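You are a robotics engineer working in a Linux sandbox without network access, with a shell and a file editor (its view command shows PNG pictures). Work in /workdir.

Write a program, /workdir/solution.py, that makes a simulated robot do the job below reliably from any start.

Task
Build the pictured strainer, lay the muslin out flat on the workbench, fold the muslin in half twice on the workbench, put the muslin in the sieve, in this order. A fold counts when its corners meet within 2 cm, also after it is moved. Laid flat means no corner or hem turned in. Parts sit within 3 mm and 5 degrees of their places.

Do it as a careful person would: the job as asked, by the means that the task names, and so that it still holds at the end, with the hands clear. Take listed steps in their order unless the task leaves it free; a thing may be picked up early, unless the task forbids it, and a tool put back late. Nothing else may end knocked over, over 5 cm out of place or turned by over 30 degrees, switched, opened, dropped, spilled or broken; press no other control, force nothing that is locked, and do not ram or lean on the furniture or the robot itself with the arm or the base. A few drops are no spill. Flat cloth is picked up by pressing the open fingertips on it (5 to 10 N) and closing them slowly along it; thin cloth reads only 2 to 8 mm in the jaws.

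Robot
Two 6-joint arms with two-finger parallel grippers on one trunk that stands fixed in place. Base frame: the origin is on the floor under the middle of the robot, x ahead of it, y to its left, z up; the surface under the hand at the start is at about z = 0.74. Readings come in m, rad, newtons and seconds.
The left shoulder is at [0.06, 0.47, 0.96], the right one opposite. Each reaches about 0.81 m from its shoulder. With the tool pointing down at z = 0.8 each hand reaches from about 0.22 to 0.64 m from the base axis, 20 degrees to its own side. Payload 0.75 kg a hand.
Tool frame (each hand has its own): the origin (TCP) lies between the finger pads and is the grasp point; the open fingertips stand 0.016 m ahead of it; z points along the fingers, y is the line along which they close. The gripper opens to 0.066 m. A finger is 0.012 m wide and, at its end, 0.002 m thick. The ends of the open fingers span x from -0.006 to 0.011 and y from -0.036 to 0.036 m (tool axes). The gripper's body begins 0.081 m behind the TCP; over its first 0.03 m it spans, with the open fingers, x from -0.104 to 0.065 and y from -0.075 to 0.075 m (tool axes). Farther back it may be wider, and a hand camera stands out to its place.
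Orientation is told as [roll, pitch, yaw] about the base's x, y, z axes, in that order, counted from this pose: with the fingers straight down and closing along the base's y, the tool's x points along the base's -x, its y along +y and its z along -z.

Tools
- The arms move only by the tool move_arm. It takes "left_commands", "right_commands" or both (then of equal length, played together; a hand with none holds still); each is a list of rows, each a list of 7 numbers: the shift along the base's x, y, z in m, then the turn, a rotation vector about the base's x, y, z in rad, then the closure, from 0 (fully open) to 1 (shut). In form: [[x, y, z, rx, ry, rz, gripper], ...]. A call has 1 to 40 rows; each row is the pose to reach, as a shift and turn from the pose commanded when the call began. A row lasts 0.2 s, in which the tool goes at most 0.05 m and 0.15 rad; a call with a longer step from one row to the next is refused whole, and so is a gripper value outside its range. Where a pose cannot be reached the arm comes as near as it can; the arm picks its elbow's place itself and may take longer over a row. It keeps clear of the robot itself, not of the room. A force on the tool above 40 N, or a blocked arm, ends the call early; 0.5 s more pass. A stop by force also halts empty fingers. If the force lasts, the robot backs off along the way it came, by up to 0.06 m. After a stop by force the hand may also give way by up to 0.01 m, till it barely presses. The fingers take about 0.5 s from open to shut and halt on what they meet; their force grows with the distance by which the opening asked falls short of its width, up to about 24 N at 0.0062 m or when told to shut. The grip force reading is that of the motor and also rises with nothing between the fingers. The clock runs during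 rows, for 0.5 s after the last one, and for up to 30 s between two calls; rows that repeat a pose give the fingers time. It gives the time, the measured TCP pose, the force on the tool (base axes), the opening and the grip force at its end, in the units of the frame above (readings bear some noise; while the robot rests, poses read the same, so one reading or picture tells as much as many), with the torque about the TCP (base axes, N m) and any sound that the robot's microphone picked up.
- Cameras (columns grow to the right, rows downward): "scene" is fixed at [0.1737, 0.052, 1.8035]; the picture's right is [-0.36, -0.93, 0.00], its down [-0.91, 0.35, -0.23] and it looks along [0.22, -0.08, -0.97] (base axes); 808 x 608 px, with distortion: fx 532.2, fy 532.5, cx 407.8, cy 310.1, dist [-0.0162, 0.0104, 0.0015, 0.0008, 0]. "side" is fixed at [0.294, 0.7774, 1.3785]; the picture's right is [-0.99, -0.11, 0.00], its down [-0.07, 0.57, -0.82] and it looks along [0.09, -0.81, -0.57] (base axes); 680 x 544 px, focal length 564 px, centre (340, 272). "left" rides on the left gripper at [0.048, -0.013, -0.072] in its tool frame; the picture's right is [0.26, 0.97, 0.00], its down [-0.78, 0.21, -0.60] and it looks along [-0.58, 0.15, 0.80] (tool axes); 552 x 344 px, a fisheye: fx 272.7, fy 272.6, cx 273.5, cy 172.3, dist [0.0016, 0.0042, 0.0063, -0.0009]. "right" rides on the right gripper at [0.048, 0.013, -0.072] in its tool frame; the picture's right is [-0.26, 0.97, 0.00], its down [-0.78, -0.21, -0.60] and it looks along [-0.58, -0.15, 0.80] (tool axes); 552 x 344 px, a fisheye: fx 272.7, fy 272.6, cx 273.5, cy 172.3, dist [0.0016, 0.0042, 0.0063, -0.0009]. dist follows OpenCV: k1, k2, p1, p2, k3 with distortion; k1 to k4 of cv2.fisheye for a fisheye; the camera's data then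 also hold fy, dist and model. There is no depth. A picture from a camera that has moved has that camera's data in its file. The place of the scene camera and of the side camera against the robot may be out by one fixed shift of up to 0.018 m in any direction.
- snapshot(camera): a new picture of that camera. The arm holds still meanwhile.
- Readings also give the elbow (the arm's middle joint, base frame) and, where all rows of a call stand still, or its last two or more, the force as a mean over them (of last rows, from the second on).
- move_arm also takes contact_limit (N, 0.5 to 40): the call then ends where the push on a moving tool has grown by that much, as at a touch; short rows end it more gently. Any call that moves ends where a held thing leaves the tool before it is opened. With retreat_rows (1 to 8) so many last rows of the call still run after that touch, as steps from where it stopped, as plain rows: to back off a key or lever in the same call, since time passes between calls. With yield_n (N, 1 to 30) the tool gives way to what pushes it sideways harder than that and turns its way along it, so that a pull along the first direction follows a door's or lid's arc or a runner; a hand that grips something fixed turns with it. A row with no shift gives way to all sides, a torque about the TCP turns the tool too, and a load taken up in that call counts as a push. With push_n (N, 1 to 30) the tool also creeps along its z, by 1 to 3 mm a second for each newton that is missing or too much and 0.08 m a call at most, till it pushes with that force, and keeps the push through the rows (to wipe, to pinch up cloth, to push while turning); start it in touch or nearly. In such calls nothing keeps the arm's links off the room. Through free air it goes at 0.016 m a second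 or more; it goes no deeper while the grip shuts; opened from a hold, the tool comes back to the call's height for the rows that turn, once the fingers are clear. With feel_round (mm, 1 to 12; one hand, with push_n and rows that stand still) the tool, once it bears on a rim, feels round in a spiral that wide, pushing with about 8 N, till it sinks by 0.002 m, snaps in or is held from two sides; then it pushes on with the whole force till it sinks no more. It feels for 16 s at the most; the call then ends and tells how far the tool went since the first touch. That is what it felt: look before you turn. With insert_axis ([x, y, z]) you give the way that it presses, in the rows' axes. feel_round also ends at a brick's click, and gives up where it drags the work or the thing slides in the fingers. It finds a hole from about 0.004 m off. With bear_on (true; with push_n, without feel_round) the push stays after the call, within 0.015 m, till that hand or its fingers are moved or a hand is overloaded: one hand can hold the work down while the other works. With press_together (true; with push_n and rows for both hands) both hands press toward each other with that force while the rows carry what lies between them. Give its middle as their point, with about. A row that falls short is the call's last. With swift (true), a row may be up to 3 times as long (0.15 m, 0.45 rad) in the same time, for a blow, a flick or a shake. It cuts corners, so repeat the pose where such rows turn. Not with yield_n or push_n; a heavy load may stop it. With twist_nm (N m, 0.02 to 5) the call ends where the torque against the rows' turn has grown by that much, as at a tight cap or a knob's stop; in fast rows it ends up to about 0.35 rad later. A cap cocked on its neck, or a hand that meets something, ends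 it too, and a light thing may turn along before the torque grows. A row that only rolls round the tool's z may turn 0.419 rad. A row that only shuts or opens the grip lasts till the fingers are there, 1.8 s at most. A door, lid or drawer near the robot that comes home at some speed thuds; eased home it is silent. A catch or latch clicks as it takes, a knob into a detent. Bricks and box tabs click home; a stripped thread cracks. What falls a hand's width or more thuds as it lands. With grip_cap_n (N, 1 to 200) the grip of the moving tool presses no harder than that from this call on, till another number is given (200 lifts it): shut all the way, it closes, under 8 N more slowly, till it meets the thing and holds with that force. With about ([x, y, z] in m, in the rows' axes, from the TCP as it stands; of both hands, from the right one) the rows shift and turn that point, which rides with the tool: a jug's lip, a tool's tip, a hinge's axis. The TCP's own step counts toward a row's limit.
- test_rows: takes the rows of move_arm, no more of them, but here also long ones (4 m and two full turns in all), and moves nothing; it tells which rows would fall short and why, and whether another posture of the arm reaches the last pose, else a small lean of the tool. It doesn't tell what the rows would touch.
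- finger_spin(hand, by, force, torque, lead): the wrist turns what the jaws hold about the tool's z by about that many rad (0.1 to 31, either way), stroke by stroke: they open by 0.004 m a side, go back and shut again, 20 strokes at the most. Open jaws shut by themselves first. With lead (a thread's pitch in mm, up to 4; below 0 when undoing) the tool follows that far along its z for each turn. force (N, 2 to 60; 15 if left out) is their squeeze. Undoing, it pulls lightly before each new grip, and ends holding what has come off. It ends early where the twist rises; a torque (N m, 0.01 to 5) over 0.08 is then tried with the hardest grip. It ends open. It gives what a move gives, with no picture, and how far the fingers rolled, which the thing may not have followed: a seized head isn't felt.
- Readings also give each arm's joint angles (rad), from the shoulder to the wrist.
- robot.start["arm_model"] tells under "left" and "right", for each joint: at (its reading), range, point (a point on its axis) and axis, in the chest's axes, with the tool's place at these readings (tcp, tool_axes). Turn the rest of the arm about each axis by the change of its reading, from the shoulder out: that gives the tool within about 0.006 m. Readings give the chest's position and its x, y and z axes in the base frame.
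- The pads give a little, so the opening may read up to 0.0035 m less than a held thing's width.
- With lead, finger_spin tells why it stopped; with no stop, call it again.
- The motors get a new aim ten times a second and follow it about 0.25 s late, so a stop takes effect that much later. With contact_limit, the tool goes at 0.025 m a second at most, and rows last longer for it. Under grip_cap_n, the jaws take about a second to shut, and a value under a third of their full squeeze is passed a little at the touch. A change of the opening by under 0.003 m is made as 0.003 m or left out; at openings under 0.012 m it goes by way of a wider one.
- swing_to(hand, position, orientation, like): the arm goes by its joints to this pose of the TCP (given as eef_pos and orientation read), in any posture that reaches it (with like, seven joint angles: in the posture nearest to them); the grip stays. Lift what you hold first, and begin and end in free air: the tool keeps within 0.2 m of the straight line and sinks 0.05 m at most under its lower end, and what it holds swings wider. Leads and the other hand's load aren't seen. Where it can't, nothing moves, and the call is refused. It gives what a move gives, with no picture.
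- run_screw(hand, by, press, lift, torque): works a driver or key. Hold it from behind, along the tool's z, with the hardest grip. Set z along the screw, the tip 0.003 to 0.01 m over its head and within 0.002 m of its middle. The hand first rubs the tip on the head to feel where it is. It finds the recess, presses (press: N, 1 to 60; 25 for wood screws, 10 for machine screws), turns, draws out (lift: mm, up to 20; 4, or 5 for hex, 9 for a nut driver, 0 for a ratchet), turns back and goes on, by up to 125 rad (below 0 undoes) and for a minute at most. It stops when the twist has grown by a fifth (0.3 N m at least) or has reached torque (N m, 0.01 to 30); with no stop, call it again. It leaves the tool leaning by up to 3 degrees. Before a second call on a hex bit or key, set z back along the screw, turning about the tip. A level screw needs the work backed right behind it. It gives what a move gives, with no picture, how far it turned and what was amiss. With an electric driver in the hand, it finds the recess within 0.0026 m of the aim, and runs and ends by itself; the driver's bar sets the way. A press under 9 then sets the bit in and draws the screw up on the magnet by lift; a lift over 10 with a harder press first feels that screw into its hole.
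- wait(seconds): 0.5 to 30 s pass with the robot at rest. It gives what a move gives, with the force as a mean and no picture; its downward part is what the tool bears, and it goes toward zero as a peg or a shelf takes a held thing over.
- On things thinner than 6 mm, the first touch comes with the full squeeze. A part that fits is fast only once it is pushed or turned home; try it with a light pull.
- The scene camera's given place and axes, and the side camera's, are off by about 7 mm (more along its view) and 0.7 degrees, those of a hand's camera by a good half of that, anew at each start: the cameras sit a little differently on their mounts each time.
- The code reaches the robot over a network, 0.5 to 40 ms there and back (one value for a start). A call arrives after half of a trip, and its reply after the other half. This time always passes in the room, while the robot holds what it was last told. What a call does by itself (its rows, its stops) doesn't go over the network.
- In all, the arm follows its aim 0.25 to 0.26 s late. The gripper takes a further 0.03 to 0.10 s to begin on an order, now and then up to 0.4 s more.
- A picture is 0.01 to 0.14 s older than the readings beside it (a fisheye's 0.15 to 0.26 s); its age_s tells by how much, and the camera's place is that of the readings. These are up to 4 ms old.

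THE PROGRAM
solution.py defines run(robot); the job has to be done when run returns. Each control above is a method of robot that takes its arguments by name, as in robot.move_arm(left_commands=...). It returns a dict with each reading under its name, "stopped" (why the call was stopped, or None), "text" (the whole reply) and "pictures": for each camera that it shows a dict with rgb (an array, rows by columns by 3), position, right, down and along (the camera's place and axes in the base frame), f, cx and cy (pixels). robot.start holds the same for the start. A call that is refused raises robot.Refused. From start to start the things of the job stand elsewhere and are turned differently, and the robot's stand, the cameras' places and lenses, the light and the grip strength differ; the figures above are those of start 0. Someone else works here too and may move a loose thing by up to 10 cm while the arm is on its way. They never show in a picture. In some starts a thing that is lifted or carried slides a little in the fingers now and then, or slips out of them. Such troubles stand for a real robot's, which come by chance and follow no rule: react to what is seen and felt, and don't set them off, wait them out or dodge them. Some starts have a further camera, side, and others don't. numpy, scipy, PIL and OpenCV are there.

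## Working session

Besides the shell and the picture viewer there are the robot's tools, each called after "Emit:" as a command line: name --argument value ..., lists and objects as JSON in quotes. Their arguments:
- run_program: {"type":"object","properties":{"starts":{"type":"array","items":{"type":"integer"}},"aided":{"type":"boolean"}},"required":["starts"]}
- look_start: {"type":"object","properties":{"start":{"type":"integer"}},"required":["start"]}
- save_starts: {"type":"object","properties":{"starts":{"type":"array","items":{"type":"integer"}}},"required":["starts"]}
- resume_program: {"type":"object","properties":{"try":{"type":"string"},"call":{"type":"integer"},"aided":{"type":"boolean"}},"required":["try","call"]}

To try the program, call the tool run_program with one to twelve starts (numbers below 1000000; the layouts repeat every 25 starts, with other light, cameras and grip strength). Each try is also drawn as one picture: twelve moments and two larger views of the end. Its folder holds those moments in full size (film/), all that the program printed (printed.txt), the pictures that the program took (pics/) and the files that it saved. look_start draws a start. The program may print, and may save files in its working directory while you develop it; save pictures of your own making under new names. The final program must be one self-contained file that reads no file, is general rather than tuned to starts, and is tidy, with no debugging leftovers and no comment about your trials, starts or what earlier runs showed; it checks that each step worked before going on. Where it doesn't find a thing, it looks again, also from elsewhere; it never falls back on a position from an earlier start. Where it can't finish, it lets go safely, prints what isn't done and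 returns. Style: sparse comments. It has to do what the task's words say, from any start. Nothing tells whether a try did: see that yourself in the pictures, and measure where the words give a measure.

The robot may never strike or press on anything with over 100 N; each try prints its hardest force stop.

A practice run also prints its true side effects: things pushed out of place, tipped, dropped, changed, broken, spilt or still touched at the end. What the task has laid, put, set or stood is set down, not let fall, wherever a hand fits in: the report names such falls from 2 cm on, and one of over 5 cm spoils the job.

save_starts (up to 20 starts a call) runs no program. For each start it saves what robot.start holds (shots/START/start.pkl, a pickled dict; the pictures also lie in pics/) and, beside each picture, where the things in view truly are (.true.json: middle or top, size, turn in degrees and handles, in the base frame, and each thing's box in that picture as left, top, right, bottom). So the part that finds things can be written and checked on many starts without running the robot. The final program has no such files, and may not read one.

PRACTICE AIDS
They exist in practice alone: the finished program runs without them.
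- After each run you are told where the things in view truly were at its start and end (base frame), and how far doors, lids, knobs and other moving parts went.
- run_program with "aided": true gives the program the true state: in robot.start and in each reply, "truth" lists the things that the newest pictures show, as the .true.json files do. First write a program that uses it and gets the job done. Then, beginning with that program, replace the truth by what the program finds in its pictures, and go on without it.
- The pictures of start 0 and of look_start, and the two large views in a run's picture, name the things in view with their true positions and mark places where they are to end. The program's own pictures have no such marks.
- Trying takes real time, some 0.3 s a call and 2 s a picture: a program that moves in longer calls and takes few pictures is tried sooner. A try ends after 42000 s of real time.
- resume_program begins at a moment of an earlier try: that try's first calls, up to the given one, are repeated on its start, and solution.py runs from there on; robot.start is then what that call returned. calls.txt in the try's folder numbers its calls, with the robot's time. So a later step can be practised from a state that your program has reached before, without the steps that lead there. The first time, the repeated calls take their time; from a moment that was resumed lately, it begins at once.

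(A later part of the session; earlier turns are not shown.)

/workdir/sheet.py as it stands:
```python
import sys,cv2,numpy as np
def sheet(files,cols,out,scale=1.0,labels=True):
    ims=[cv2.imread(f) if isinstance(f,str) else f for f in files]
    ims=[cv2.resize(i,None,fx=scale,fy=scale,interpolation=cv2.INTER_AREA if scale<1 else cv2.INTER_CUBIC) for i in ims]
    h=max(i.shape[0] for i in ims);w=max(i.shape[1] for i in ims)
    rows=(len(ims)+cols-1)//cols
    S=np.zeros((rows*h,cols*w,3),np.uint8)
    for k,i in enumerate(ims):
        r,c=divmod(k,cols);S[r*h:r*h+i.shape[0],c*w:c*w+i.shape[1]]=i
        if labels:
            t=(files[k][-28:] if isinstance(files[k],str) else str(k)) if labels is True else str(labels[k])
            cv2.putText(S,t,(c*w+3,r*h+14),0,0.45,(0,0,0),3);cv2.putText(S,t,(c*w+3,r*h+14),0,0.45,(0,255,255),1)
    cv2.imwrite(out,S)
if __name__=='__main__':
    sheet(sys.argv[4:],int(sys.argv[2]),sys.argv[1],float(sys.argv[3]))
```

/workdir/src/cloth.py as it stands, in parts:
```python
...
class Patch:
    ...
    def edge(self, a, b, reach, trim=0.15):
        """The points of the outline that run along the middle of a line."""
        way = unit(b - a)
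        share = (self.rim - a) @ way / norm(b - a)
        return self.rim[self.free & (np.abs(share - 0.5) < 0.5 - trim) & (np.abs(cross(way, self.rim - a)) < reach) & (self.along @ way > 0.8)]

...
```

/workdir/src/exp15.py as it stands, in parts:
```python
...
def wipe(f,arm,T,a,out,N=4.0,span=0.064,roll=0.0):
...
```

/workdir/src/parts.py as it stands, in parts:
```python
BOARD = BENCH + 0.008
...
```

```bash
cd /workdir; cat > cl.sh <<'E'
#!/bin/bash
r=$1; shift
for s in "$@"; do echo "== $s"; grep -vE "STOP|SHORT" /workdir/runs/${r}_start$s/log.txt | sed -E 's/np.int64//g; s/ +/ /g; s/\[ /[/g; s/ (l|r) w([0-9.]+) h[0-9]+//g; s/tip\[([0-9]+) [0-9]+\]/t\1/g; s/\[True, True\]//; s/ drag//; s/ # /#/; s/^ //' | tr '\n' ';' | sed 's/;state/\nS/g'; echo; done
E
chmod +x cl.sh; ./cl.sh 027 0 1 2 5 7 14 16 20 | cut -c1-210
```

```text
== 0
state 8 0.26#1;pinch r w1.8 t6 e-71#4
S 22 0.35#5;pinch l w1.8 t34 e17 r w2.2 t30 e14#10;hang 38 35 z [55 84 259 297];laid fast 
S 49 0.74 pleat37z14 top106z7 ok2z1 pleat26z17#13;stroke 1 top [-2 4]
S 60 0.78 ok3z17 under55z2 pleat31z1 pleat44z17#16;pinch l w1.4 t14 e7 r w1.8 t22 e-104#20;FLIP;hang 78 35 z [22 34 291 301];laid slow 
S 94 0.95 ok3z14 ok11z1 ok7z1 ok8z2#23;pinch l w1.8 t9 e-16 r w1.4 t20 e-130#27;FLIP;hang 117 35 z [29 34 260 279];laid fast 
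S 131 0.87 ok13z15 under91z1 ok5z1 under63z1#30;pinch l w1.8 t20 e18 r w0.0 t25 e-92#34;pinch r w1.8 t27 e-104#36;FLIP;hang 157 35 z [35 78 261 308];laid slow 
S 174 0.89 ok8z5 top84z16 ok7z1 under33z1#39;stroke 1 top [2 2]
S 185 0.73 pleat108z-101 under30z-40 ok8z1 under34z1#42;cannot flip;pinch r w0.0 t105 e-34#44;pinch r w0.0 t93 e-34#46;pinch r w1.4 t78 e-34#48
S 216 0.78 under23z-35 under26z-67 pleat53z1 under97z1#49;cannot flip;pinch l w0.0 t62 e-5 r w0.0 t101 e1#53;pinch l w0.0 t67 e-5 r w1.8 t72 e1#57;pinch l w0.0 t72 e0#59
S 272 0.71 pleat77z-65 under71z-79 ok8z1 under29z1#60;
== 1
state 10 0.22#1;pinch r w1.3 t12 e-15#4
S 27 0.25#5;pinch l w2.3 t17 e30 r w2.0 t26 e13#10;hang 44 0 z [61 146 285 291];laid slow 
S 58 0.77 pleat14z14 under139z1 ok4z1 ok7z9#13;cannot flip;pinch r w1.7 t23 e-56#15
S 72 0.78 pleat23z15 under142z1 ok5z1 ok6z9#16;pinch l w2.0 t22 e7 r w1.7 t13 e-117#20;FLIP;hang 88 0 z [17 39 288 290];laid fast 
S 101 0.94 ok6z-6 ok5z6 ok4z1 top29z6#23;stroke 3 top [0 7]
S 113 0.94 ok1z1 ok11z6 ok7z1 top30z8#26;stroke 3 top [-2 7]
S 125 0.89 ok6z1 pleat33z6 pleat29z1 top30z12#29;stroke 1 pleat [1 2]
S 135 0.97 ok2z1 ok1z7 ok7z1 top32z9#32;stroke 3 top [1 7]
S 146 0.93 pleat14z1 ok3z7 ok5z1 top33z9#35;cannot flip;pinch r w1.7 t5 e-40#37
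S 163 0.9 pleat35z10 ok3z7 ok6z1 top40z8#38;stroke 3 top [-3 13]
S 175 0.92 pleat21z10 ok10z7 ok6z1 top44z18#41;stroke 3 top [-3 7]
S 191 0.83 top27z5 top58z7 under43z1 top83z22#44;cannot flip;pinch r w3.0 t22 e-5#46
S 210 0.84 top36z5 top43z7 under43z1 top91z22#47;stroke 3 top [-5 9]
S 224 0.77#50;pinch r w0.0 t73 e0#53;pinch r w2.0 t94 e6#55
S 251 0.82 under71z2 top83z7 under76z1 pleat119z17#56;
== 2
state 6 0.22#1;pinch l w1.9 t7 e0 r w1.6 t7 e74#6;hang 22 70 z [24 65 279 280];hang 28 -1000 z [25 63 279 280];laid fast 
S 39 0.89 ok7z6 under32z1 pleat22z1 pleat49z6#11;pinch l w1.6 t21 e-84 r w2.2 t15 e-90#15;FLIP;hang 55 70 z [40 52 275 294];hang 61 -1000 z [42 48 274 291];laid slow 
S 72 0.93 ok2z1 pleat43z13 ok13z1 ok8z3#20;stroke 1 pleat [-5 3]
S 81 0.94 ok2z-3 pleat32z5 ok4z1 ok7z4#23;stroke 1 pleat [-4 6]
S 92 0.91 under24z-36 under27z1 ok3z1 ok7z4#26;pinch l w1.6 t50 e-98 r w1.6 t2 e-90#30;FLIP;hang 107 70 z [23 33 245 280];hang 113 -1000 z [24 34 243 282];laid fast 
S 124 0.97 ok2z1 ok9z7 ok5z1 pleat14z25#35;stroke 3 pleat [1 3]
S 135 0.96 ok2z1 ok9z7 ok7z1 top19z29#38;stroke 3 top [0 5]
S 145 0.97 ok2z1 ok9z7 ok6z1 ok3z16#41;pinch l w1.6 t7 e-85 r w1.6 t21 e-67#45;FLIP;hang 162 70 z [24 47 280 287];hang 168 -1000 z [20 46 280 283];laid slow 
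S 180 0.97 pleat16z18 ok7z1 ok5z1 ok10z1#50;stroke 0 pleat [4 2]
S 190 0.98 ok8z16 ok8z1 ok6z1 ok12z1#53;pinch l w1.6 t21 e-85 r w1.6 t6 e-72#57;FLIP;hang 207 70 z [21 28 274 279];hang 213 -1000 z [19 27 273 277];laid fast 
S 224 0.99 ok3z1 ok10z7 ok7z1 ok2z9#62;pinch l w1.9 t8 e-89 r w1.6 t8 e-75#66;FLIP;hang 240 70 z [28 48 267 280];hang 246 -1000 z [28 51 267 282];laid slow 
S 258 0.96 ok10z16 pleat16z21 ok7z1 pleat14z1#71;
== 5
state 7 0.21#1;pinch l w1.6 t13 e9 r w1.8 t28 e31#6;hang 23 60 z [70 83 267 272];laid slow 
S 35 0.82 pleat24z1 under93z1 ok2z1 ok6z4#9;pinch l w1.8 t14 e-79 r w1.6 t5 e-100#13;FLIP;hang 52 60 z [15 52 264 286];laid fast 
S 63 0.96 ok4z9 top15z14 ok4z2 ok5z1#16;stroke 1 top [0 2]
S 72 0.97 ok5z7 ok7z13 ok6z3 ok5z1#19;pinch l w1.4 t19 e-86 r w1.8 t11 e-78#23;FLIP;hang 88 60 z [28 32 275 278];laid slow 
S 99 0.98 ok7z2 top18z18 ok3z1 ok2z2#26;stroke 1 top [-1 4]
S 108 0.98 ok7z2 ok9z18 ok3z1 ok2z2#29;pinch l w0.0 t35 e-88 r w1.6 t9 e-82#33;pinch l w1.8 t8 e-88#35;FLIP;hang 134 60 z [26 47 278 280];laid fast 
S 145 0.97 ok12z17 top15z18 ok3z3 ok3z1#38;stroke 1 top [0 4]
S 155 0.97 ok12z17 ok8z18 ok3z3 ok3z1#41;pinch l w1.8 t19 e-86 r w1.8 t8 e-79#45;FLIP;hang 171 60 z [38 55 273 286];laid slow 
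S 182 0.86 top65z15 top27z5 ok2z1 ok3z1#48;stroke 0 top [-3 4]
S 194 0.85 under32z-33 top32z5 ok3z1 pleat19z6#51;stroke 1 top [0 4]
S 204 0.86 under33z-37 top29z5 ok3z1 pleat17z6#54;pinch l w0.0 t77 e-30 r w0.0 t10 e-153#58;pinch l w1.6 t67 e-30 r w1.8 t14 e-153#62;FLIP;hang 247 60 z [48 88 217 281];laid fast [False, True]
S 262 0.65 top160z28 top69z18 ok2z2 pleat19z1#65;
== 7
state 8 0.24#1;pinch r w2.1 t12 e-35#4
S 24 0.37#5;pinch r w1.9 t23 e-53#8
S 39 0.43#9;pinch l w2.0 t4 e23 r w2.3 t7 e1#14;hang 56 25 z [32 67 280 281];hang 73 -1000 z [35 63 280 283];laid slow 
S 87 0.97 ok7z2 ok12z2 ok7z1 ok5z11#19;cannot flip;pinch l w1.8 t6 e18 r w1.9 t12 e5#23;hang 103 25 z [36 58 278 281];hang 118 -1000 z [33 61 278 281];laid fast 
S 130 0.96 ok8z1 pleat15z2 ok5z1 ok6z11#28;stroke 1 pleat [-7 3]
S 140 0.98 ok10z2 ok4z3 ok7z1 ok6z10#31;pinch l w1.8 t7 e14 r w1.5 t15 e-92#35;FLIP;hang 158 25 z [21 27 292 297];hang 171 -1000 z [25 55 295 323];laid slow 
S 188 0.96 ok6z19 ok8z1 ok6z1 ok5z13#40;pinch l w1.8 t34 e21 r w1.6 t11 e-172#44;FLIP;hang 206 25 z [35 59 285 311];hang 219 -1000 z [25 88 284 336];laid fast 
S 234 0.82 top62z47 top67z20 ok5z1 ok11z8#49;
== 14
state 9 0.2#1;pinch r w1.5 t25 e-32#4
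S 24 0.3#5;pinch l w0.0 t15 e-0 r w0.4 t18 e61#10;pinch l w0.0 t29 e-0 r w1.5 t22 e61#14;pinch l w0.0 t44 e-0#16
S 58 0.31#17;pinch l w2.3 t18 e-0 r w1.5 t11 e91#22;hang 73 70 z [49 87 271 289];hang 79 -1000 z [54 87 272 295];laid fast 
S 89 0.79 pleat32z1 top83z9 ok7z1 pleat15z15#27;stroke 1 top [-1 5]
S 99 0.76 pleat36z1 under104z-21 ok8z1 pleat14z15#30;pinch l w1.9 t20 e-90 r w1.5 t21 e-124#34;FLIP;hang 114 70 z [33 57 277 302];hang 120 -1000 z [37 56 276 308];laid slow 
S 131 0.94 ok1z5 ok11z1 ok7z1 pleat14z1#39;stroke 3 pleat [1 4]
S 142 0.97 ok3z6 ok10z1 ok7z1 ok9z1#42;pinch l w1.9 t8 e-87 r w2.3 t11 e-75#46;FLIP;hang 157 70 z [29 46 270 277];hang 163 -1000 z [27 43 269 275];laid fast 
S 173 0.95 ok9z14 pleat23z8 ok6z1 ok10z9#51;stroke 1 pleat [-4 2]
S 182 0.96 ok9z14 pleat19z8 ok7z1 ok12z9#54;stroke 1 pleat [-3 2]
S 190 0.96 ok9z13 pleat22z8 ok8z1 ok9z9#57;stroke 1 pleat [-2 2]
S 200 0.96 ok7z13 under18z-14 ok8z1 ok8z9#60;pinch l w1.1 t12 e-90 r w1.5 t6 e-108#64;FLIP
S 236 0.94 ok8z1 ok12z15 ok6z1 pleat16z1#65;
== 16
state 7 0.21#1;pinch r w0.0 t32 e-54#4;pinch r w0.0 t38 e-54#6;pinch r w0.0 t48 e-54#8
S 35 0.21#9;pinch r w2.3 t36 e-42#12
S 51 0.26#13;pinch l w1.8 t18 e0 r w1.8 t14 e79#18;hang 66 70 z [59 69 277 297];laid fast 
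S 76 0.63 top76z22 top60z22 ok7z1 under72z1#21;stroke 0 top [-1 4]
S 88 0.71 ok5z19 under49z-39 pleat27z1 under75z1#24;pinch l w1.8 t20 e-90 r w2.1 t16 e-107#28;FLIP;hang 106 70 z [65 70 261 291];laid slow 
S 118 0.82 ok11z8 top96z19 ok5z1 ok3z1#31;stroke 1 top [-2 5]
S 128 0.83 pleat13z11 top73z20 ok8z1 ok5z1#34;stroke 1 top [-1 5]
S 139 0.84 top21z29 under58z-1 ok9z1 ok4z1#37;pinch l w1.8 t21 e-90 r w1.6 t18 e-111#41;FLIP;hang 162 70 z [9 57 247 291];laid fast 
S 174 0.79 under23z1 top16z17 ok5z1 under75z1#44;stroke 1 top [1 2]
S 183 0.83 pleat46z-26 ok10z4 ok9z1 under47z1#47;pinch l w1.6 t37 e-87 r w9.0 t23 e-96#51;FLIP;hang 207 70 z [49 54 267 274];laid slow 
S 219 0.83 ok11z26 top71z24 ok12z1 under50z1#54;stroke 1 top [3 -2]
S 229 0.77 top15z26 under106z-103 ok8z1 pleat48z1#57;pinch l w2.3 t23 e-90 r w2.3 t5 e-125#61;FLIP;hang 246 70 z [33 53 280 297];laid fast 
S 256 0.75 top62z42 top76z5 ok5z1 pleat25z20#64;
== 20
state 7 0.24#1;pinch l w2.3 t7 e-0 r w1.8 t59 e35#6;hang 23 65 z [67 119 217 278];hang 29 -1000 z [66 115 214 279];laid fast 
S 39 0.71 pleat44z2 top175z9 ok8z1 ok5z1#11;stroke 1 top [-3 4]
S 51 0.67 pleat49z3 under114z0 ok8z1 ok4z1#14;pinch l w1.8 t9 e-90 r w1.6 t4 e-135#18;FLIP;hang 69 65 z [32 47 279 287];hang 75 -1000 z [35 45 283 287];laid slow 
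S 85 0.65 top51z34 under49z1 pleat24z1 top111z10#23;stroke 3 top [2 3]
S 97 0.73 top58z40 under75z1 pleat27z1 pleat17z1#26;stroke 0 top [-3 6]
S 108 0.72 top44z39 under84z1 pleat27z1 pleat20z1#29;pinch l w7.4 t26 e-85 r w1.6 t41 e179#33;FLIP;hang 125 65 z [82 87 266 290];hang 131 -1000 z [70 84 259 277];laid fast 
S 142 0.74 pleat19z1 under76z1 pleat42z1 pleat64z1#38;pinch l w1.8 t32 e-80 r w1.6 t8 e-91#42;FLIP;hang 159 65 z [26 64 272 309];hang 165 -1000 z [23 69 265 320];laid slow 
S 179 0.61 pleat58z8 under66z2 ok2z1 under151z3#47;pinch l w10.1 t15 e-84 r w1.8 t61 e-91#51;FLIP;hang 197 65 z [75 99 210 292];hang 203 -1000 z [78 102 211 297];laid fast 
S 215 0.7 top67z27 under162z4 ok4z1 ok10z1#56;stroke 0 top [-1 4]
S 226 0.72 under90z-40 top160z7 ok2z1 ok7z1#59;stroke 1 top [-9 6]
S 245 0.71 under96z-43 under74z-80 ok2z1 ok5z1#62;
```

```bash
cd /workdir; python3 show.py 10 190 scene:state runs/027_start{0,1,2,5}
```

```text
(no output)
```

View /workdir/v/a.png

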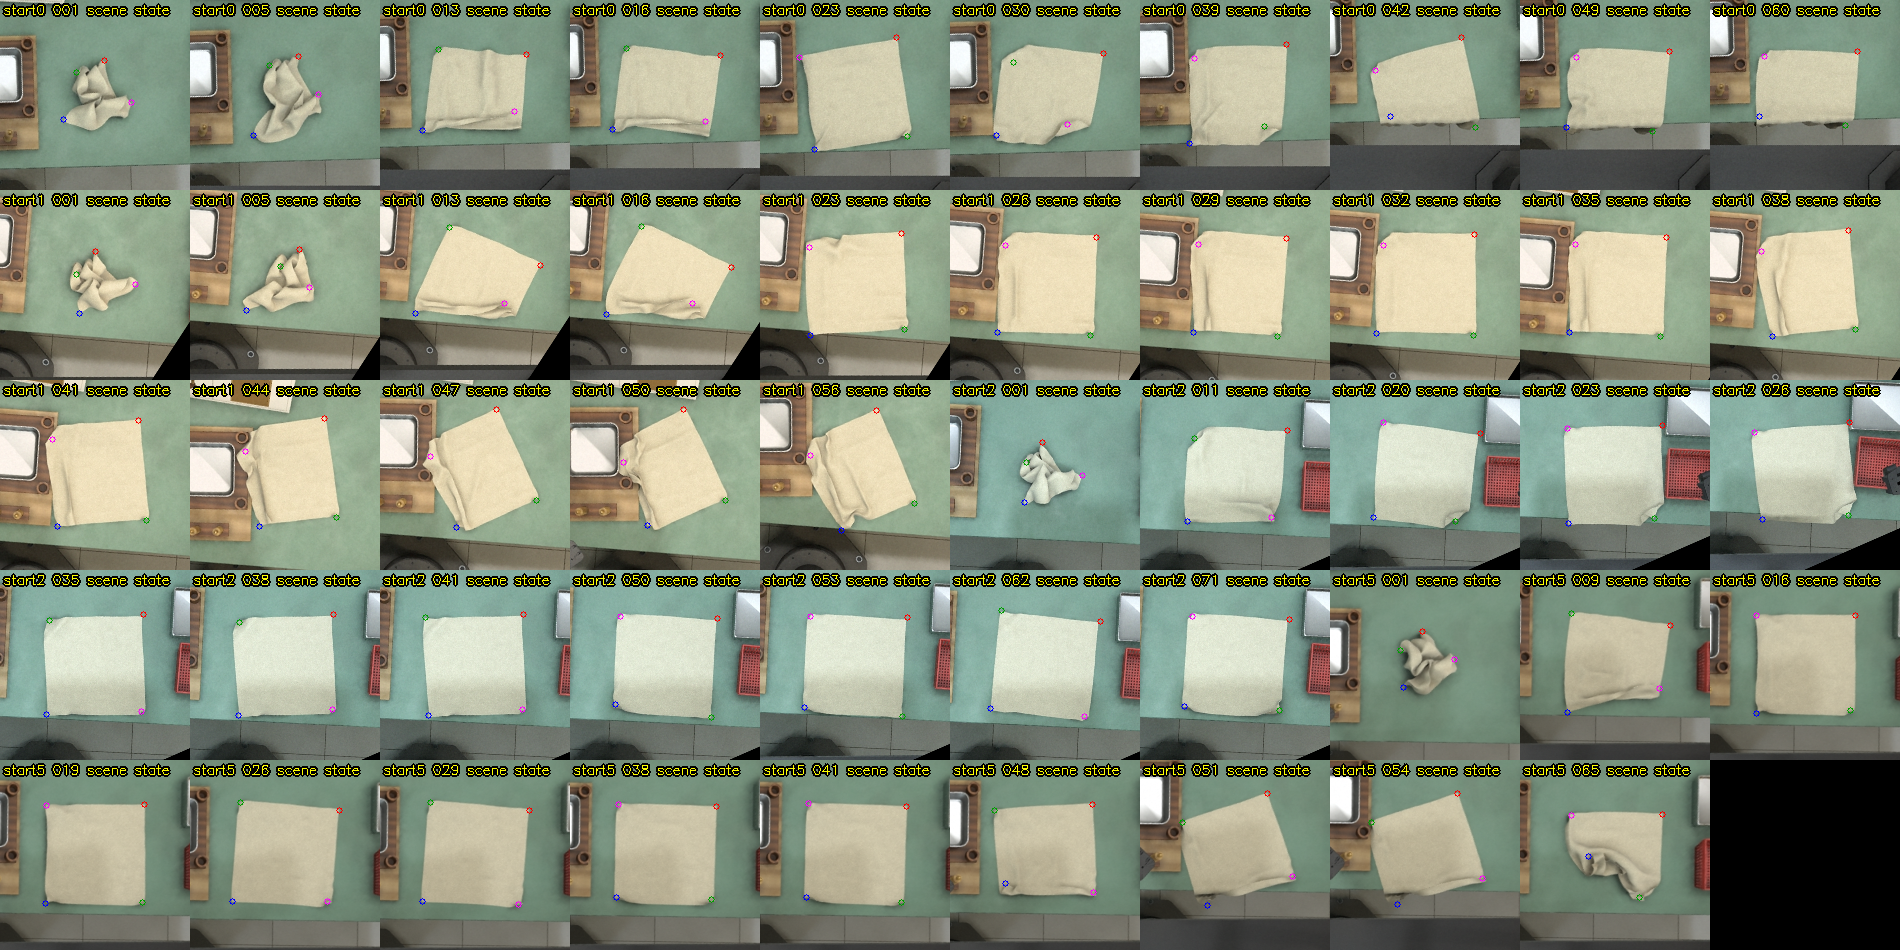

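```bash
cd /workdir
python3 show.py 8 230 scene:state runs/027_start{16,20}
```

```text
(no output)
```

View /workdir/v/a.png

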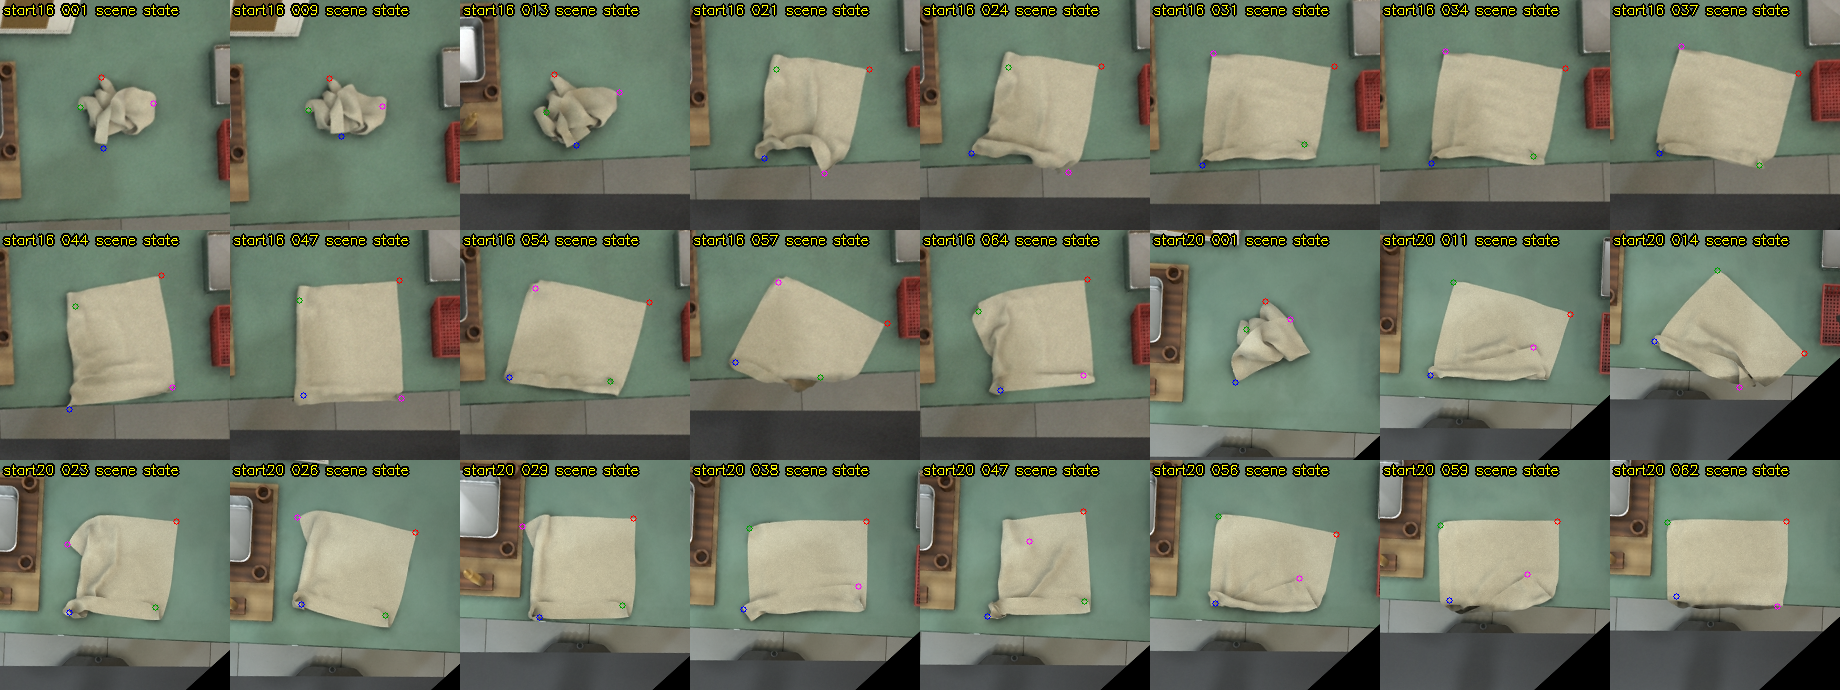

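```bash
cd /workdir
cat src/build.py src/parts.py
```

```text
RACK = [(-0.126, w) for w in (-0.15, -0.09, -0.03, 0.03)]
SEAT = BOARD + 0.111
DEPTH = SOCKET_TOP - SOCKET_FLOOR
CORNERS = ((1, -1), (1, 1), (-1, -1), (-1, 1))
GRIP = 0.053
LEVEL = [0.01, 0.01, 0.0015, 0.006, 0.006, 0.05]
RING = Outline.join([circle(DEPTH * UP, 0.0111, RISE, 48), circle(DEPTH * UP, 0.0168, STEP, 48)])


def leaning(p, yaw, lean):
    return frame(spin(2, yaw) @ spin(1, -lean) @ DOWN, p)


def strain_at(arm, T, rise):
    """How awkward it is for an arm to work at a pose and above it: stretched out, or with its wrist nearly straight."""
    cost = 0.0
    for P in (T, shifted(T, rise * UP)):
        q = arm.ik(P)
        if not arm.reaches(P, 0.03) or q[4] < 0.33:
            return np.inf
        cost = max(cost, 0.7 * (0.95 - q[2]), 0.5 * (0.6 - q[4]))
    return cost


def plumb(T, p):
    """T stood upright at p by the least turn."""
    axis = np.cross(T[:3, 2], UP)
    return frame(rot(unit(axis) * np.arcsin(min(norm(axis), 1))) @ T[:3, :3], p)


def sieve_hull(T):
    return apply(T, np.vstack([square(SIEVE, z, STEP).points for z in (0, SIEVE_TALL)]))


class Builder:
    def __init__(self, job):
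        self.job, self.rig = job, job.rig
        self.planted, self.loose = [], [apply(job.board, [*slot, 0]) for slot in RACK]

    def socket(self, corner):
        return apply(self.job.stand, [corner[0] * SOCKET, corner[1] * SOCKET, SOCKET_FLOOR])

    def behind_legs(self, view, hidden):
        for corner in self.planted:
            cover(view, leg_hull(frame(np.eye(3), self.socket(corner))), hidden)
        return hidden

    def see_held_leg(self, view, arm, held):
        """The leg's pose in the hand, where it may have slid or pivoted about the closing line."""
        across = unit(np.cross([0, 1, 0], held[:3, 2]))
        leg = arm.pose @ frame(np.column_stack([across, np.cross(held[:3, 2], across), held[:3, 2]]), held[:3, 3])
        fits = []
        for shift, slide, pivot in ((0.002, 0.007, 0.04), (0.007, 0.025, 0.3)):
            fits.append(fit_leg(view, leg, inv(held)[2, 3], (shift, 0.002), slide, (0.04, pivot)))
            if fits[0][1] > 0.8:
                break
        leg, seen = fits[0] if fits[-1][1] < fits[0][1] + 0.1 else fits[-1]
        return inv(arm.pose) @ leg, seen

    def see_socket(self, view, corner, hidden, span):
        """Where the hand's camera has a socket's floor, or None."""
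        grid = [(span, 0.002), (span, 0.002), FIXED, FIXED, FIXED, (4 * span, 0.012)]
        stand, seen = settle_on(view, STAND_EDGES, self.job.stand, LEVEL, grid, self.behind_legs(view, hidden))
        if seen > 0.4:
            self.job.stand, span = level(flat(stand), BOARD), 0.001
        else:
            stand = self.job.stand
        floor = frame(np.eye(3), apply(stand, [corner[0] * SOCKET, corner[1] * SOCKET, SOCKET_FLOOR]))
        floor, seen = settle_on(view, RING, floor, [0.003] * 2 + [1e-5] * 4, [(span, 0.0005)] * 2 + [FIXED] * 4, hidden, (3, 2))
        return floor[:3, 3] if seen > 0.35 else None, seen

    def things(self, but=None):
        """Points on the legs that stand about."""
        feet = [self.socket(c) for c in self.planted] + [p for p in self.loose if p is not but]
        return np.reshape([p + z * UP for p in feet for z in (0.04, 0.06, 0.08, 0.1, 0.115)], (-1, 3))

    def best_yaw(self, arm, foot, lean, things):
        """Cost and yaw of the best way to have a leaning hand round a leg that stands at a place."""
        ways = [(np.inf, 0.0)]
        for aside in np.arange(-1.0, 1.01, 0.2):
            T = leaning(foot + GRIP * UP, arm.bearing(foot) + aside, lean)
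            cost = strain_at(arm, T, 0.09)
            if np.isfinite(cost):
                room = min(clearance(shifted(T, z * UP), things) for z in (0, 0.02))
                ways.append((cost + 0.2 * abs(aside) + 30 * max(0.02 - room, 0), arm.bearing(foot) + aside))
        return min(ways)

    def plan_leg(self, corner):
        """Arm, leg, lean and the yaws at both ends for filling a socket."""
        ways = []
        for arm in self.rig.arms:
            for lean in np.arange(0.1, 0.8, 0.08):
                cost, there = self.best_yaw(arm, self.socket(corner), lean, self.things())
                for foot in self.loose * bool(np.isfinite(cost)):
                    more, here = self.best_yaw(arm, foot, lean, self.things(foot))
                    ways.append((cost + 0.5 * more + 0.5 * lean, arm, foot, lean, here, there))
        best = min(ways, key=lambda way: way[0], default=[np.inf])
        if not np.isfinite(best[0]):
            raise Failure('a leg or its socket is out of reach')
        trace_build('corner', corner, best[1].name, round(best[3], 2), self.rig.clock, best[0], best[4] - best[1].bearing(best[2]), best[5] - best[1].bearing(self.socket(corner)))
        return best[1:]

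    def take_leg(self, arm, foot, yaw, lean):
        """Grips a standing leg and lifts it; gives its pose in the hand."""
        rig, leg = self.rig, frame(rotz(yaw), foot)
        above = leaning(foot + (LEG + 0.03) * UP, yaw, lean)
        rig.go(arm, shifted(arm.pose, max(above[2, 3] - arm.p[2], 0) * UP), above, step=0.048, grip=0.35)
        for span in (0.012, 0.004):
            leg, seen = fit_leg(rig.look(arm), leg, 0.0, (span, span), 0.004, (0.0, 0.0), 0.012)
            trace_build('  leg seen', round(seen, 2), (leg[:3, 3] - foot) * 1000)
            if seen < 0.45:
                return None
            grasp = leaning(at(apply(leg, GRIP * UP), foot[2] + GRIP), yaw, lean)
            if apart(arm.pose, grasp)[0] > 0.002:
                rig.go(arm, shifted(grasp, max(arm.p[2] - grasp[2, 3], 0) * UP), grasp, step=0.025)
        rig.jaws({arm: 0}, 3)
        if not 0.014 < arm.width < 0.022:
            return None
        held = inv(arm.pose) @ leg
        held[1, 3] = 0
        rig.go(arm, shifted(arm.pose, 0.025 * UP), step=0.012)
        return held

    def align_leg(self, arm, held, corner):
        """Brings the held leg plumb over a socket; gives its pose in the hand and the pose it is to have."""
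        for k in range(8):
            view = self.rig.look(arm)
            if arm.width < 0.014:
                return None
            held, seen = self.see_held_leg(view, arm, held)
            floor, sure = self.see_socket(view, corner, cover(view, leg_hull(arm.pose @ held), fingers(view)), 0.006 if k else 0.012)
            if floor is None or seen < 0.4:
                trace_build('  lost', seen, sure)
                return None
            leg = plumb(arm.pose @ held, floor)
            off = (arm.pose @ held)[:3, 3] - floor
            trace_build('  hover', view.number, round(seen, 2), round(sure, 2), 'off', off * 1000, 'held', held[:3, 3] * 1000, 'tilt', np.degrees((arm.pose @ held)[:2, 2]), dev_leg(self, view, corner))
            if k == 7 or (norm(off[:2]) < 0.0006 + 0.0001 * k and DEPTH + 0.002 < off[2] < DEPTH + 0.013 and norm((arm.pose @ held)[:2, 2]) < 0.02):
                return held, leg
            self.rig.ease_down(arm, shifted(leg, (DEPTH + 0.008) * UP) @ inv(held))

    def plant_leg(self, arm, held, corner, turn):
        rig = self.rig
        leg = plumb(frame(rotz(turn), np.zeros(3)) @ arm.pose @ held, self.socket(corner))
        clear = BOARD + 0.065 - (arm.pose @ held)[2, 3]
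        rig.go(arm, shifted(arm.pose, clear * UP), shifted(leg, 0.06 * UP) @ inv(held), shifted(leg, (DEPTH + 0.016) * UP) @ inv(held), step=0.04)
        for aside in (0.0, 0.0, 0.001, -0.001, 0.0, 0.002, -0.002):
            aligned = self.align_leg(arm, held, corner)
            if aligned is None:
                return False
            held, leg = aligned
            leg = shifted(leg, aside * at(toward(arm.bearing(arm.p)), 0.0))
            rig.go(arm, shifted(leg, (DEPTH - 0.011) * UP) @ inv(held), step=0.004, gain=0)
            off = (arm.pose @ held)[:3, 3] - leg[:3, 3]
            trace_build('  probe', off * 1000)
            if off[2] < DEPTH - 0.007:
                break
            rig.go(arm, shifted(leg, (DEPTH + 0.016) * UP) @ inv(held), step=0.01)
        else:
            return False
        rig.go(arm, shifted(leg, -0.001 * UP) @ inv(held), step=0.005, gain=0)
        trace_build('  down', ((arm.pose @ held)[:3, 3] - leg[:3, 3]) * 1000)
        rig.jaws({arm: 0.026}, 2)
        rig.jaws({arm: 0.046})
        rig.go(arm, shifted(arm.pose, (BOARD + LEG + 0.03 - arm.p[2]) * UP))
        view = rig.look(arm)
        T, seen = fit_leg(view, leg, 0.0, (0.004, 0.004), 0.025, (0.06, 0.06), DEPTH)
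        trace_build('  planted', round(seen, 2), (T[:3, 3] - leg[:3, 3]) * 1000, np.degrees(T[:2, 2]), dev_leg(self, view, corner))
        self.planted.append(corner)
        return True

    def legs(self):
        for corner in CORNERS:
            arm, foot, lean, here, there = self.plan_leg(corner)
            self.job.park(self.rig.other(arm))
            held = self.take_leg(arm, foot, here, lean)
            self.loose = [p for p in self.loose if p is not foot]
            if held is None or not self.plant_leg(arm, held, corner, there - here):
                raise Failure('leg')

    def see_sieve(self, view, T, grid, sigma, hidden):
        return settle_on(view, sieve_outline(apply(inv(T), view.eye)), T, sigma, grid, hidden, (6, 4, 3, 2))

    def sieve_grips(self, sieve):
        """Ways to carry the sieve by a wall: cost, arm, its pose in the sieve, and the sieve's quarter turns on the legs."""
        seat = shifted(self.job.stand, (SEAT - BOARD) * UP)
        legs = np.array([self.socket(c)[:2] for c in self.planted])
        for arm in self.rig.arms:
            for wall in range(4):
                for yaw in (0, np.pi):
                    local = quarter(wall) @ frame(rotz(yaw), [0, SIEVE - SIEVE_WALL / 2, SIEVE_TALL - 0.003])
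                    for k in range(4):
                        ends = [sieve @ local, seat @ quarter(k) @ local]
                        twist = [abs(wrap(heading(T[:, 0]) - arm.bearing(T[:3, 3]))) for T in ends]
                        if max(twist) < 1.4 and norm(legs - ends[0][:2, 3]).min() > 0.11:
                            for lean in np.arange(0, 0.8, 0.06):
                                hand = leaning(np.zeros(3), 0, lean)
                                cost = 0.5 * strain_at(arm, ends[0] @ hand, 0.15) + strain_at(arm, ends[1] @ hand, 0.05)
                                yield cost + 0.6 * lean + 0.1 * sum(twist) + 0.3 * apart(*ends)[1], arm, local @ hand, k

    def watch(self, arms, sieve, span):
        """Poses of the sieve and the stand from the scene camera and some hands' cameras together."""
        views = [self.rig.look(arm) for arm in arms] + [self.rig.look()]
        masks = [fingers(view) for view in views]
        grid = [(span, 0.002)] * 3 + [(4 * span, 0.015)] * 2 + [FIXED]
        sieve, _ = self.see_sieve(views[0], sieve, grid, [0.005] * 3 + [0.03] * 3, masks[0])
        stand, sights = self.job.stand, []
        for k, (view, mask) in enumerate(zip(views, masks)):
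            def eye(x, k=k, view=view):
                return inv(view.pose @ nudge(x[9 + 6 * k:15 + 6 * k]))

            sights += [(view, sieve_outline(apply(inv(sieve), view.eye)), mask, lambda x, eye=eye: eye(x) @ sieve @ nudge(x)),
                       (view, STAND_EDGES, self.behind_legs(view, cover(view, sieve_hull(sieve), mask.copy())),
                        lambda x, eye=eye: eye(x) @ stand @ level(x[6:9]))]
        sigma = [0.005] * 3 + [0.03] * 3 + [0.003, 0.003, 0.02] + ([0.001] * 3 + [0.003] * 3) * len(arms) + [0.0005] * 6
        x, _, found = refine(sights, np.zeros(len(sigma)), sigma, (6, 4, 3, 2))
        self.job.stand = stand @ level(x[6:9])
        self.counts = [len(f[0]) for f in found]
        self.view = views[-1]
        return sieve @ nudge(x)

    def misplaced(self, sieve):
        """How far each of the sieve's holes is from its place on the legs."""
        seat = shifted(self.job.stand, (SEAT - BOARD) * UP)
        seat = seat @ quarter(round(heading((inv(seat) @ sieve)[:, 0]) / (np.pi / 2)))
        holes = at(np.array(CORNERS) * SOCKET, 0.0)
        E = inv(seat) @ sieve
        trace_build('  watch', self.view.number, self.counts, 'off', (sieve - seat)[:3, 3] * 1000, np.degrees(rotvec(E[:3, :3])), dev_sieve(self, self.view))
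        return seat, apply(sieve, holes) - apply(seat, holes)

    def sieve(self):
        rig, job = self.rig, self.job
        job.park()
        sieve, seen = find_sieve(rig.look())
        cost, arm, local, k = min(self.sieve_grips(sieve), key=lambda o: o[0])
        trace_build('sieve', seen, arm.name, cost, local[:3, 3], k, rig.clock)
        rig.go(arm, shifted(sieve @ local, 0.1 * UP), step=0.048, grip=0.45)
        for span in (0.01, 0.002):
            view = rig.look(arm)
            new, seen = self.see_sieve(view, sieve, [(span, 0.001), (span, 0.001), FIXED, FIXED, FIXED, (3 * span, 0.006)], LEVEL, fingers(view))
            trace_build('  seen', seen, (new - sieve)[:3, 3] * 1000, np.degrees(rotvec(new[:3, :3] @ sieve[:3, :3].T)))
            sieve = new
            if apart(arm.pose, sieve @ local)[0] > 0.0015:
                rig.go(arm, shifted(sieve @ local, max(arm.p[2] - (sieve @ local)[2, 3], 0) * UP), sieve @ local, step=0.025)
        rig.jaws({arm: 0}, 3)
        trace_build('  width', arm.width)
        local = inv(sieve) @ arm.pose
        rig.go(arm, shifted(arm.pose, 0.03 * UP), shifted(arm.pose, 0.16 * UP), step=0.02)
        watcher = rig.other(arm)
        post = peer(watcher, apply(job.stand, [-0.26, 0.2 * watcher.side, 0.26]), apply(job.stand, [0, 0, 0.07]))
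        seat = shifted(job.stand, (SEAT - BOARD) * UP) @ quarter(k)
        rig.move({arm: [shifted(seat, 0.048 * UP) @ local], watcher: [post]}, step=0.04)
        for attempt in range(5):
            for i in range(6):
                sieve = self.watch((watcher, arm), arm.pose @ inv(local), 0.008 if attempt + i == 0 else 0.004)
                seat, off = self.misplaced(sieve)
                local = inv(sieve) @ arm.pose
                if norm(off[:, :2]).max() < 0.0015 + 0.0002 * i and np.ptp(off[:, 2]) < 0.004 and off[:, 2].max() < 0.038:
                    break
                rig.ease_down(arm, shifted(seat, 0.031 * UP) @ local)
            rig.go(arm, shifted(seat, 0.006 * UP) @ local, step=0.005, gain=0)
            sieve = self.watch((watcher, arm), arm.pose @ inv(local), 0.008)
            seat, off = self.misplaced(sieve)
            if off[:, 2].max() < 0.014:
                break
            rig.go(arm, shifted(seat, 0.04 * UP) @ local, step=0.01)
        local = inv(sieve) @ arm.pose
        rig.go(arm, shifted(seat, -0.001 * UP) @ local, step=0.005, gain=0)
        rig.jaws({arm: 0.036}, 2)
        rig.go(arm, shifted(arm.pose, 0.08 * UP))
        self.misplaced(self.watch((watcher, arm), seat, 0.006))
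        job.park()
        trace_build('  end', dev_sieve(self, rig.look()), [dev_leg(self, None, c)[1:] for c in CORNERS])


BOARD = BENCH + 0.008
SOCKET, SOCKET_TOP = 0.0884, 0.0293
SOCKET_FLOOR = 0.006
LEG, LEG_BODY, LEG_RADIUS = 0.125, 0.1073, 0.01
SIEVE, SIEVE_TALL, SIEVE_WALL, MESH = 0.1065, 0.048, 0.009, 0.024
FIXED = (0, 1)
ROOM = Plan([0.16, -0.8], [0.84, 0.8], 0.004)


def level(x, z=0.0):
    return frame(rotz(x[2]), [x[0], x[1], z])


def flat(T):
    return np.array([T[0, 3], T[1, 3], heading(T[:, 0])])


def stand_outline():
    hole, ring = circle([SOCKET, SOCKET, SOCKET_TOP], 0.0105, RISE), circle([SOCKET, SOCKET, SOCKET_TOP], 0.0168, RISE)
    ring.out *= -1
    rings = [o.moved(quarter(k)) for k in range(4) for o in (hole, ring)]
    return Outline.join(rings + [square(0.1061, 0.0046, RISE, 0.035, 16), square(0.0702, 0.0463, RIDGE, 0.022, 16)])


def board_outline():
    u, w, z = 0.156, 0.2365, 0.0102
    rack = [[-0.1465, 0.058, z], [-0.1465, -0.178, z], [-0.1065, -0.178, z], [-0.1065, 0.058, z]]
    return Outline.join([line([-u, -w, 0], [-u, w, 0], [-1, 0, 0], STEP, 30), line([-u, -w, 0], [u, -w, 0], [0, -1, 0], STEP, 24),
                         line([u, -w, 0], [u, 0, 0], [1, 0, 0], STEP, 16), line([-u, w, 0], [0.07 - u, w, 0], [0, 1, 0], STEP, 12),
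                         line(rack[0], rack[1], [-1, 0, 0], RISE, 20), line(rack[1], rack[2], [0, -1, 0], RISE, 5),
                         line(rack[2], rack[3], [1, 0, 0], RISE, 20), line(rack[3], rack[0], [0, 1, 0], RISE, 5)])


def sieve_outline(eye):
    """Edges of a sieve that stands on the origin, as seen from an eye."""
    parts, inner = [], SIEVE - SIEVE_WALL
    for k in range(4):
        out = apply(inv(quarter(k)), eye)[0]
        edges = [(SIEVE, SIEVE_TALL), (inner, SIEVE_TALL)] + [(SIEVE - 0.001, 0.0)] * int(out > SIEVE + 0.04)
        edges += [(inner, MESH)] * int(out < inner - 0.08)
        parts += [line([half, 0.005 - half, z], [half, half - 0.005, z], [1, 0, 0], STEP, 30).moved(quarter(k)) for half, z in edges]
    return Outline.join(parts)


def leg_outline(eye, buried=0.0):
    """Edges of a leg that stands on the origin, as seen from an eye: its sides, its top and its foot."""
    lines = []
    for radius, low, high, n in ((LEG_RADIUS, buried + 0.003, 0.058, 22), (LEG_RADIUS, 0.072, 0.103, 20), (0.005, 0.109, 0.117, 8)):
        for s in (-1, 1):
            out = at(toward(heading(eye) + s * np.arccos(min(radius / norm(eye[:2]), 1))), 0.0)
            lines.append(line(radius * out + low * UP, radius * out + high * UP, out, STEP, n))
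    top, foot = circle(LEG_BODY * UP, LEG_RADIUS, STEP, 48), circle(np.zeros(3), LEG_RADIUS, RISE, 64)
    foot.out *= -1
    top = top[top.out[:, :2] @ unit(eye[:2]) > (-0.6 if eye[2] > LEG_BODY + 0.02 else 0.2)]
    return Outline.join(lines[:4]), Outline.join([top, *lines[4:]]), foot[(foot.out[:, :2] @ unit(eye[:2]) < -0.35) & (buried == 0)]


def fit_leg(view, leg, pivot, shift, slide, tilt, buried=0.0):
    """A leg's pose near a guess, searched by shifts, slides along its axis and tilts about a point on it; and the share seen."""
    hidden, mid, top = fingers(view), frame(np.eye(3), pivot * UP), frame(np.eye(3), LEG_BODY * UP)

    def edges():
        return leg_outline(apply(inv(leg), view.eye), buried)

    def scan(outline, moves):
        score = sweep(view, inv(view.pose) @ leg @ np.array(moves), outline, hidden)
        return leg @ moves[np.argmax(score - 0.015 * np.abs(np.linspace(-1, 1, len(moves))))]

    grid = [(shift[0], 0.001), (shift[1], 0.001), FIXED, (tilt[0], 0.02), (tilt[1], 0.02), FIXED]
    sigma = [0.005, 0.005, 1e-4, tilt[0] + 0.01, tilt[1] + 0.01, 1e-4]
    leg = settle_on(view, edges()[0].moved(inv(mid)), leg @ mid, sigma, grid, hidden, (5, 3, 2))[0] @ inv(mid)
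    leg = scan(edges()[1], [frame(np.eye(3), d * UP) for d in np.arange(-slide, slide, 0.0003)])
    if not buried:
        axis = unit(np.cross(UP, apply(inv(leg), view.eye)))
        leg = scan(edges()[2], [top @ nudge([0, 0, 0, *(a * axis)]) @ inv(top) for a in np.arange(-0.07, 0.07, 0.002)])
    T, seen = settle_on(view, Outline.join(edges()).moved(inv(mid)), leg @ mid, [0.002] * 3 + [0.02, 0.02, 1e-4], [FIXED] * 6, hidden, (3, 2))
    return T @ inv(mid), seen


def cover(view, points, mask=None):
    """Adds the hull of some points to a mask."""
    mask = np.zeros((view.h, view.w), np.uint8) if mask is None else mask
    hull = cv2.convexHull(np.clip(view.project(points), -3000, 3000).astype(np.int32))
    cv2.fillConvexPoly(mask, hull, 1)
    cv2.polylines(mask, [hull], True, 1, 5)
    return mask


def leg_hull(T):
    return apply(T, np.vstack([circle(z * UP, LEG_RADIUS + 0.001, STEP, 12).points for z in (0, 0.06, LEG)]))


def settle_on(view, outline, T, sigma, grid, hidden=None, reaches=(4, 3, 2)):
    """Pose of an outline near T, and the share of its edges in view that agree. The search starts from a grid of nudges."""
    axes = [np.arange(-span, span + 1e-9, step) for span, step in grid]
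    x = np.stack(np.meshgrid(*axes), -1).reshape(-1, 6)
    poses = np.tile(np.eye(4), (len(x), 1, 1))
    poses[:, :3, :3], poses[:, :3, 3] = rot(x[:, 3:]), x[:, :3]
    base = inv(view.pose) @ T
    best = x[np.argmax(sweep(view, base @ poses, outline[::2], hidden))]
    x, _, found = refine([(view, outline, hidden, lambda x: base @ nudge(x))], best, sigma, reaches)
    px, _, visible = trace(view, base @ nudge(x), outline)
    if hidden is not None:
        visible &= sample(hidden, px[None])[0] == 0
    return T @ nudge(x), len(found[0][0]) / max(visible.sum(), 0.25 * len(outline))


STAND_EDGES, BOARD_EDGES = stand_outline(), board_outline()


def tints(view):
    """Redness, blueness and brightness of each pixel, counted from those of the green bench."""
    if not hasattr(view, 'tint'):
        log = np.log(cv2.GaussianBlur(view.rgb.astype(np.float32), (0, 0), 0.8) + 8)
        t = np.dstack([log[..., 0] - log[..., 1], log[..., 2] - log[..., 1], log[..., 1]])
        green = (t[..., 0] + t[..., 1] < -0.17) & (t[..., 0] < -0.05) & (t[..., 1] < 0.05) & (t[..., 2] > 4.0)
        view.tint = t - (np.median(t[green], 0) if green.sum() > 500 else np.float32([-0.2, -0.14, 5.0]))
    return view.tint


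def ramp(value, low, high):
    return np.clip((value - low) / (high - low), 0, 1)


def disc_mean(image, inner, outer):
    n = int(outer / ROOM.step) + 1
    r = np.hypot(*np.mgrid[-n:n + 1, -n:n + 1]) * ROOM.step
    kernel = ((r >= inner) & (r <= outer)).astype(np.float32)
    return cv2.filter2D(image.astype(np.float32), -1, kernel / kernel.sum(), borderType=cv2.BORDER_CONSTANT)


def peak(score):
    return ROOM.world(np.unravel_index(np.argmax(score), score.shape)[::-1])


def locate(view, outline, guess, z, span, turn, hidden=None, step=0.003):
    """Level pose of an outline near a guess, and the share of its edges that were seen."""
    shifts, turns = np.arange(-span, span + 1e-6, step), np.arange(-turn, turn + 1e-6, step * 10)
    grid = np.stack(np.meshgrid(shifts, shifts, turns), -1).reshape(-1, 3) + guess
    poses = np.tile(frame(np.eye(3), z * UP), (len(grid), 1, 1))
    poses[:, :3, :3], poses[:, :2, 3] = rot(grid[:, 2:] * UP), grid[:, :2]
    eye = inv(view.pose)
    best = grid[np.argmax(sweep(view, eye @ poses, outline[::3], hidden))]
    x, _, found = refine([(view, outline, hidden, lambda x: eye @ level(best + x, z))], np.zeros(3), [0.01, 0.01, 0.1], (3, 2, 2))
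    return level(best + x, z), len(found[0][0]) / len(outline)


def upright(T):
    """The same square with its axes nearest to the robot's."""
    x = flat(T)
    return level([x[0], x[1], wrap(x[2], np.pi / 2)], T[2, 3])


def find_stand(view):
    a, b, _ = ROOM.draw(view, BOARD + 0.03, tints(view)).transpose(2, 0, 1)
    steel = ramp(a, 0.05, 0.1) * ramp(a, 0.3, 0.24) * ramp(b, -0.05, 0.02)
    wood = ramp(a, 0.24, 0.3) * ramp(b, -0.5, -0.35)
    guess = peak(disc_mean(steel, 0, 0.06) * disc_mean(wood, 0.085, 0.12))
    T, seen = locate(view, STAND_EDGES, [*guess, 0], BOARD, 0.021, np.pi / 4)
    return upright(T), seen


def find_sieve(view, z=BOARD):
    a, b, _ = ROOM.draw(view, z + 0.035, tints(view)).transpose(2, 0, 1)
    straw = ramp(a, 0.22, 0.3) * ramp(b, -0.22, -0.32) * ramp(b, -0.85, -0.7)
    guess = peak(disc_mean(straw, 0, 0.11) - 0.5 * disc_mean(straw, 0.14, 0.16))
    T = level([*guess, 0], z)
    for span, turn in ((0.021, np.pi / 4), (0.012, 0.06)):
        T, seen = locate(view, sieve_outline(apply(inv(T), view.eye)), flat(T), z, span, turn, step=span / 7)
    return upright(T), seen
```

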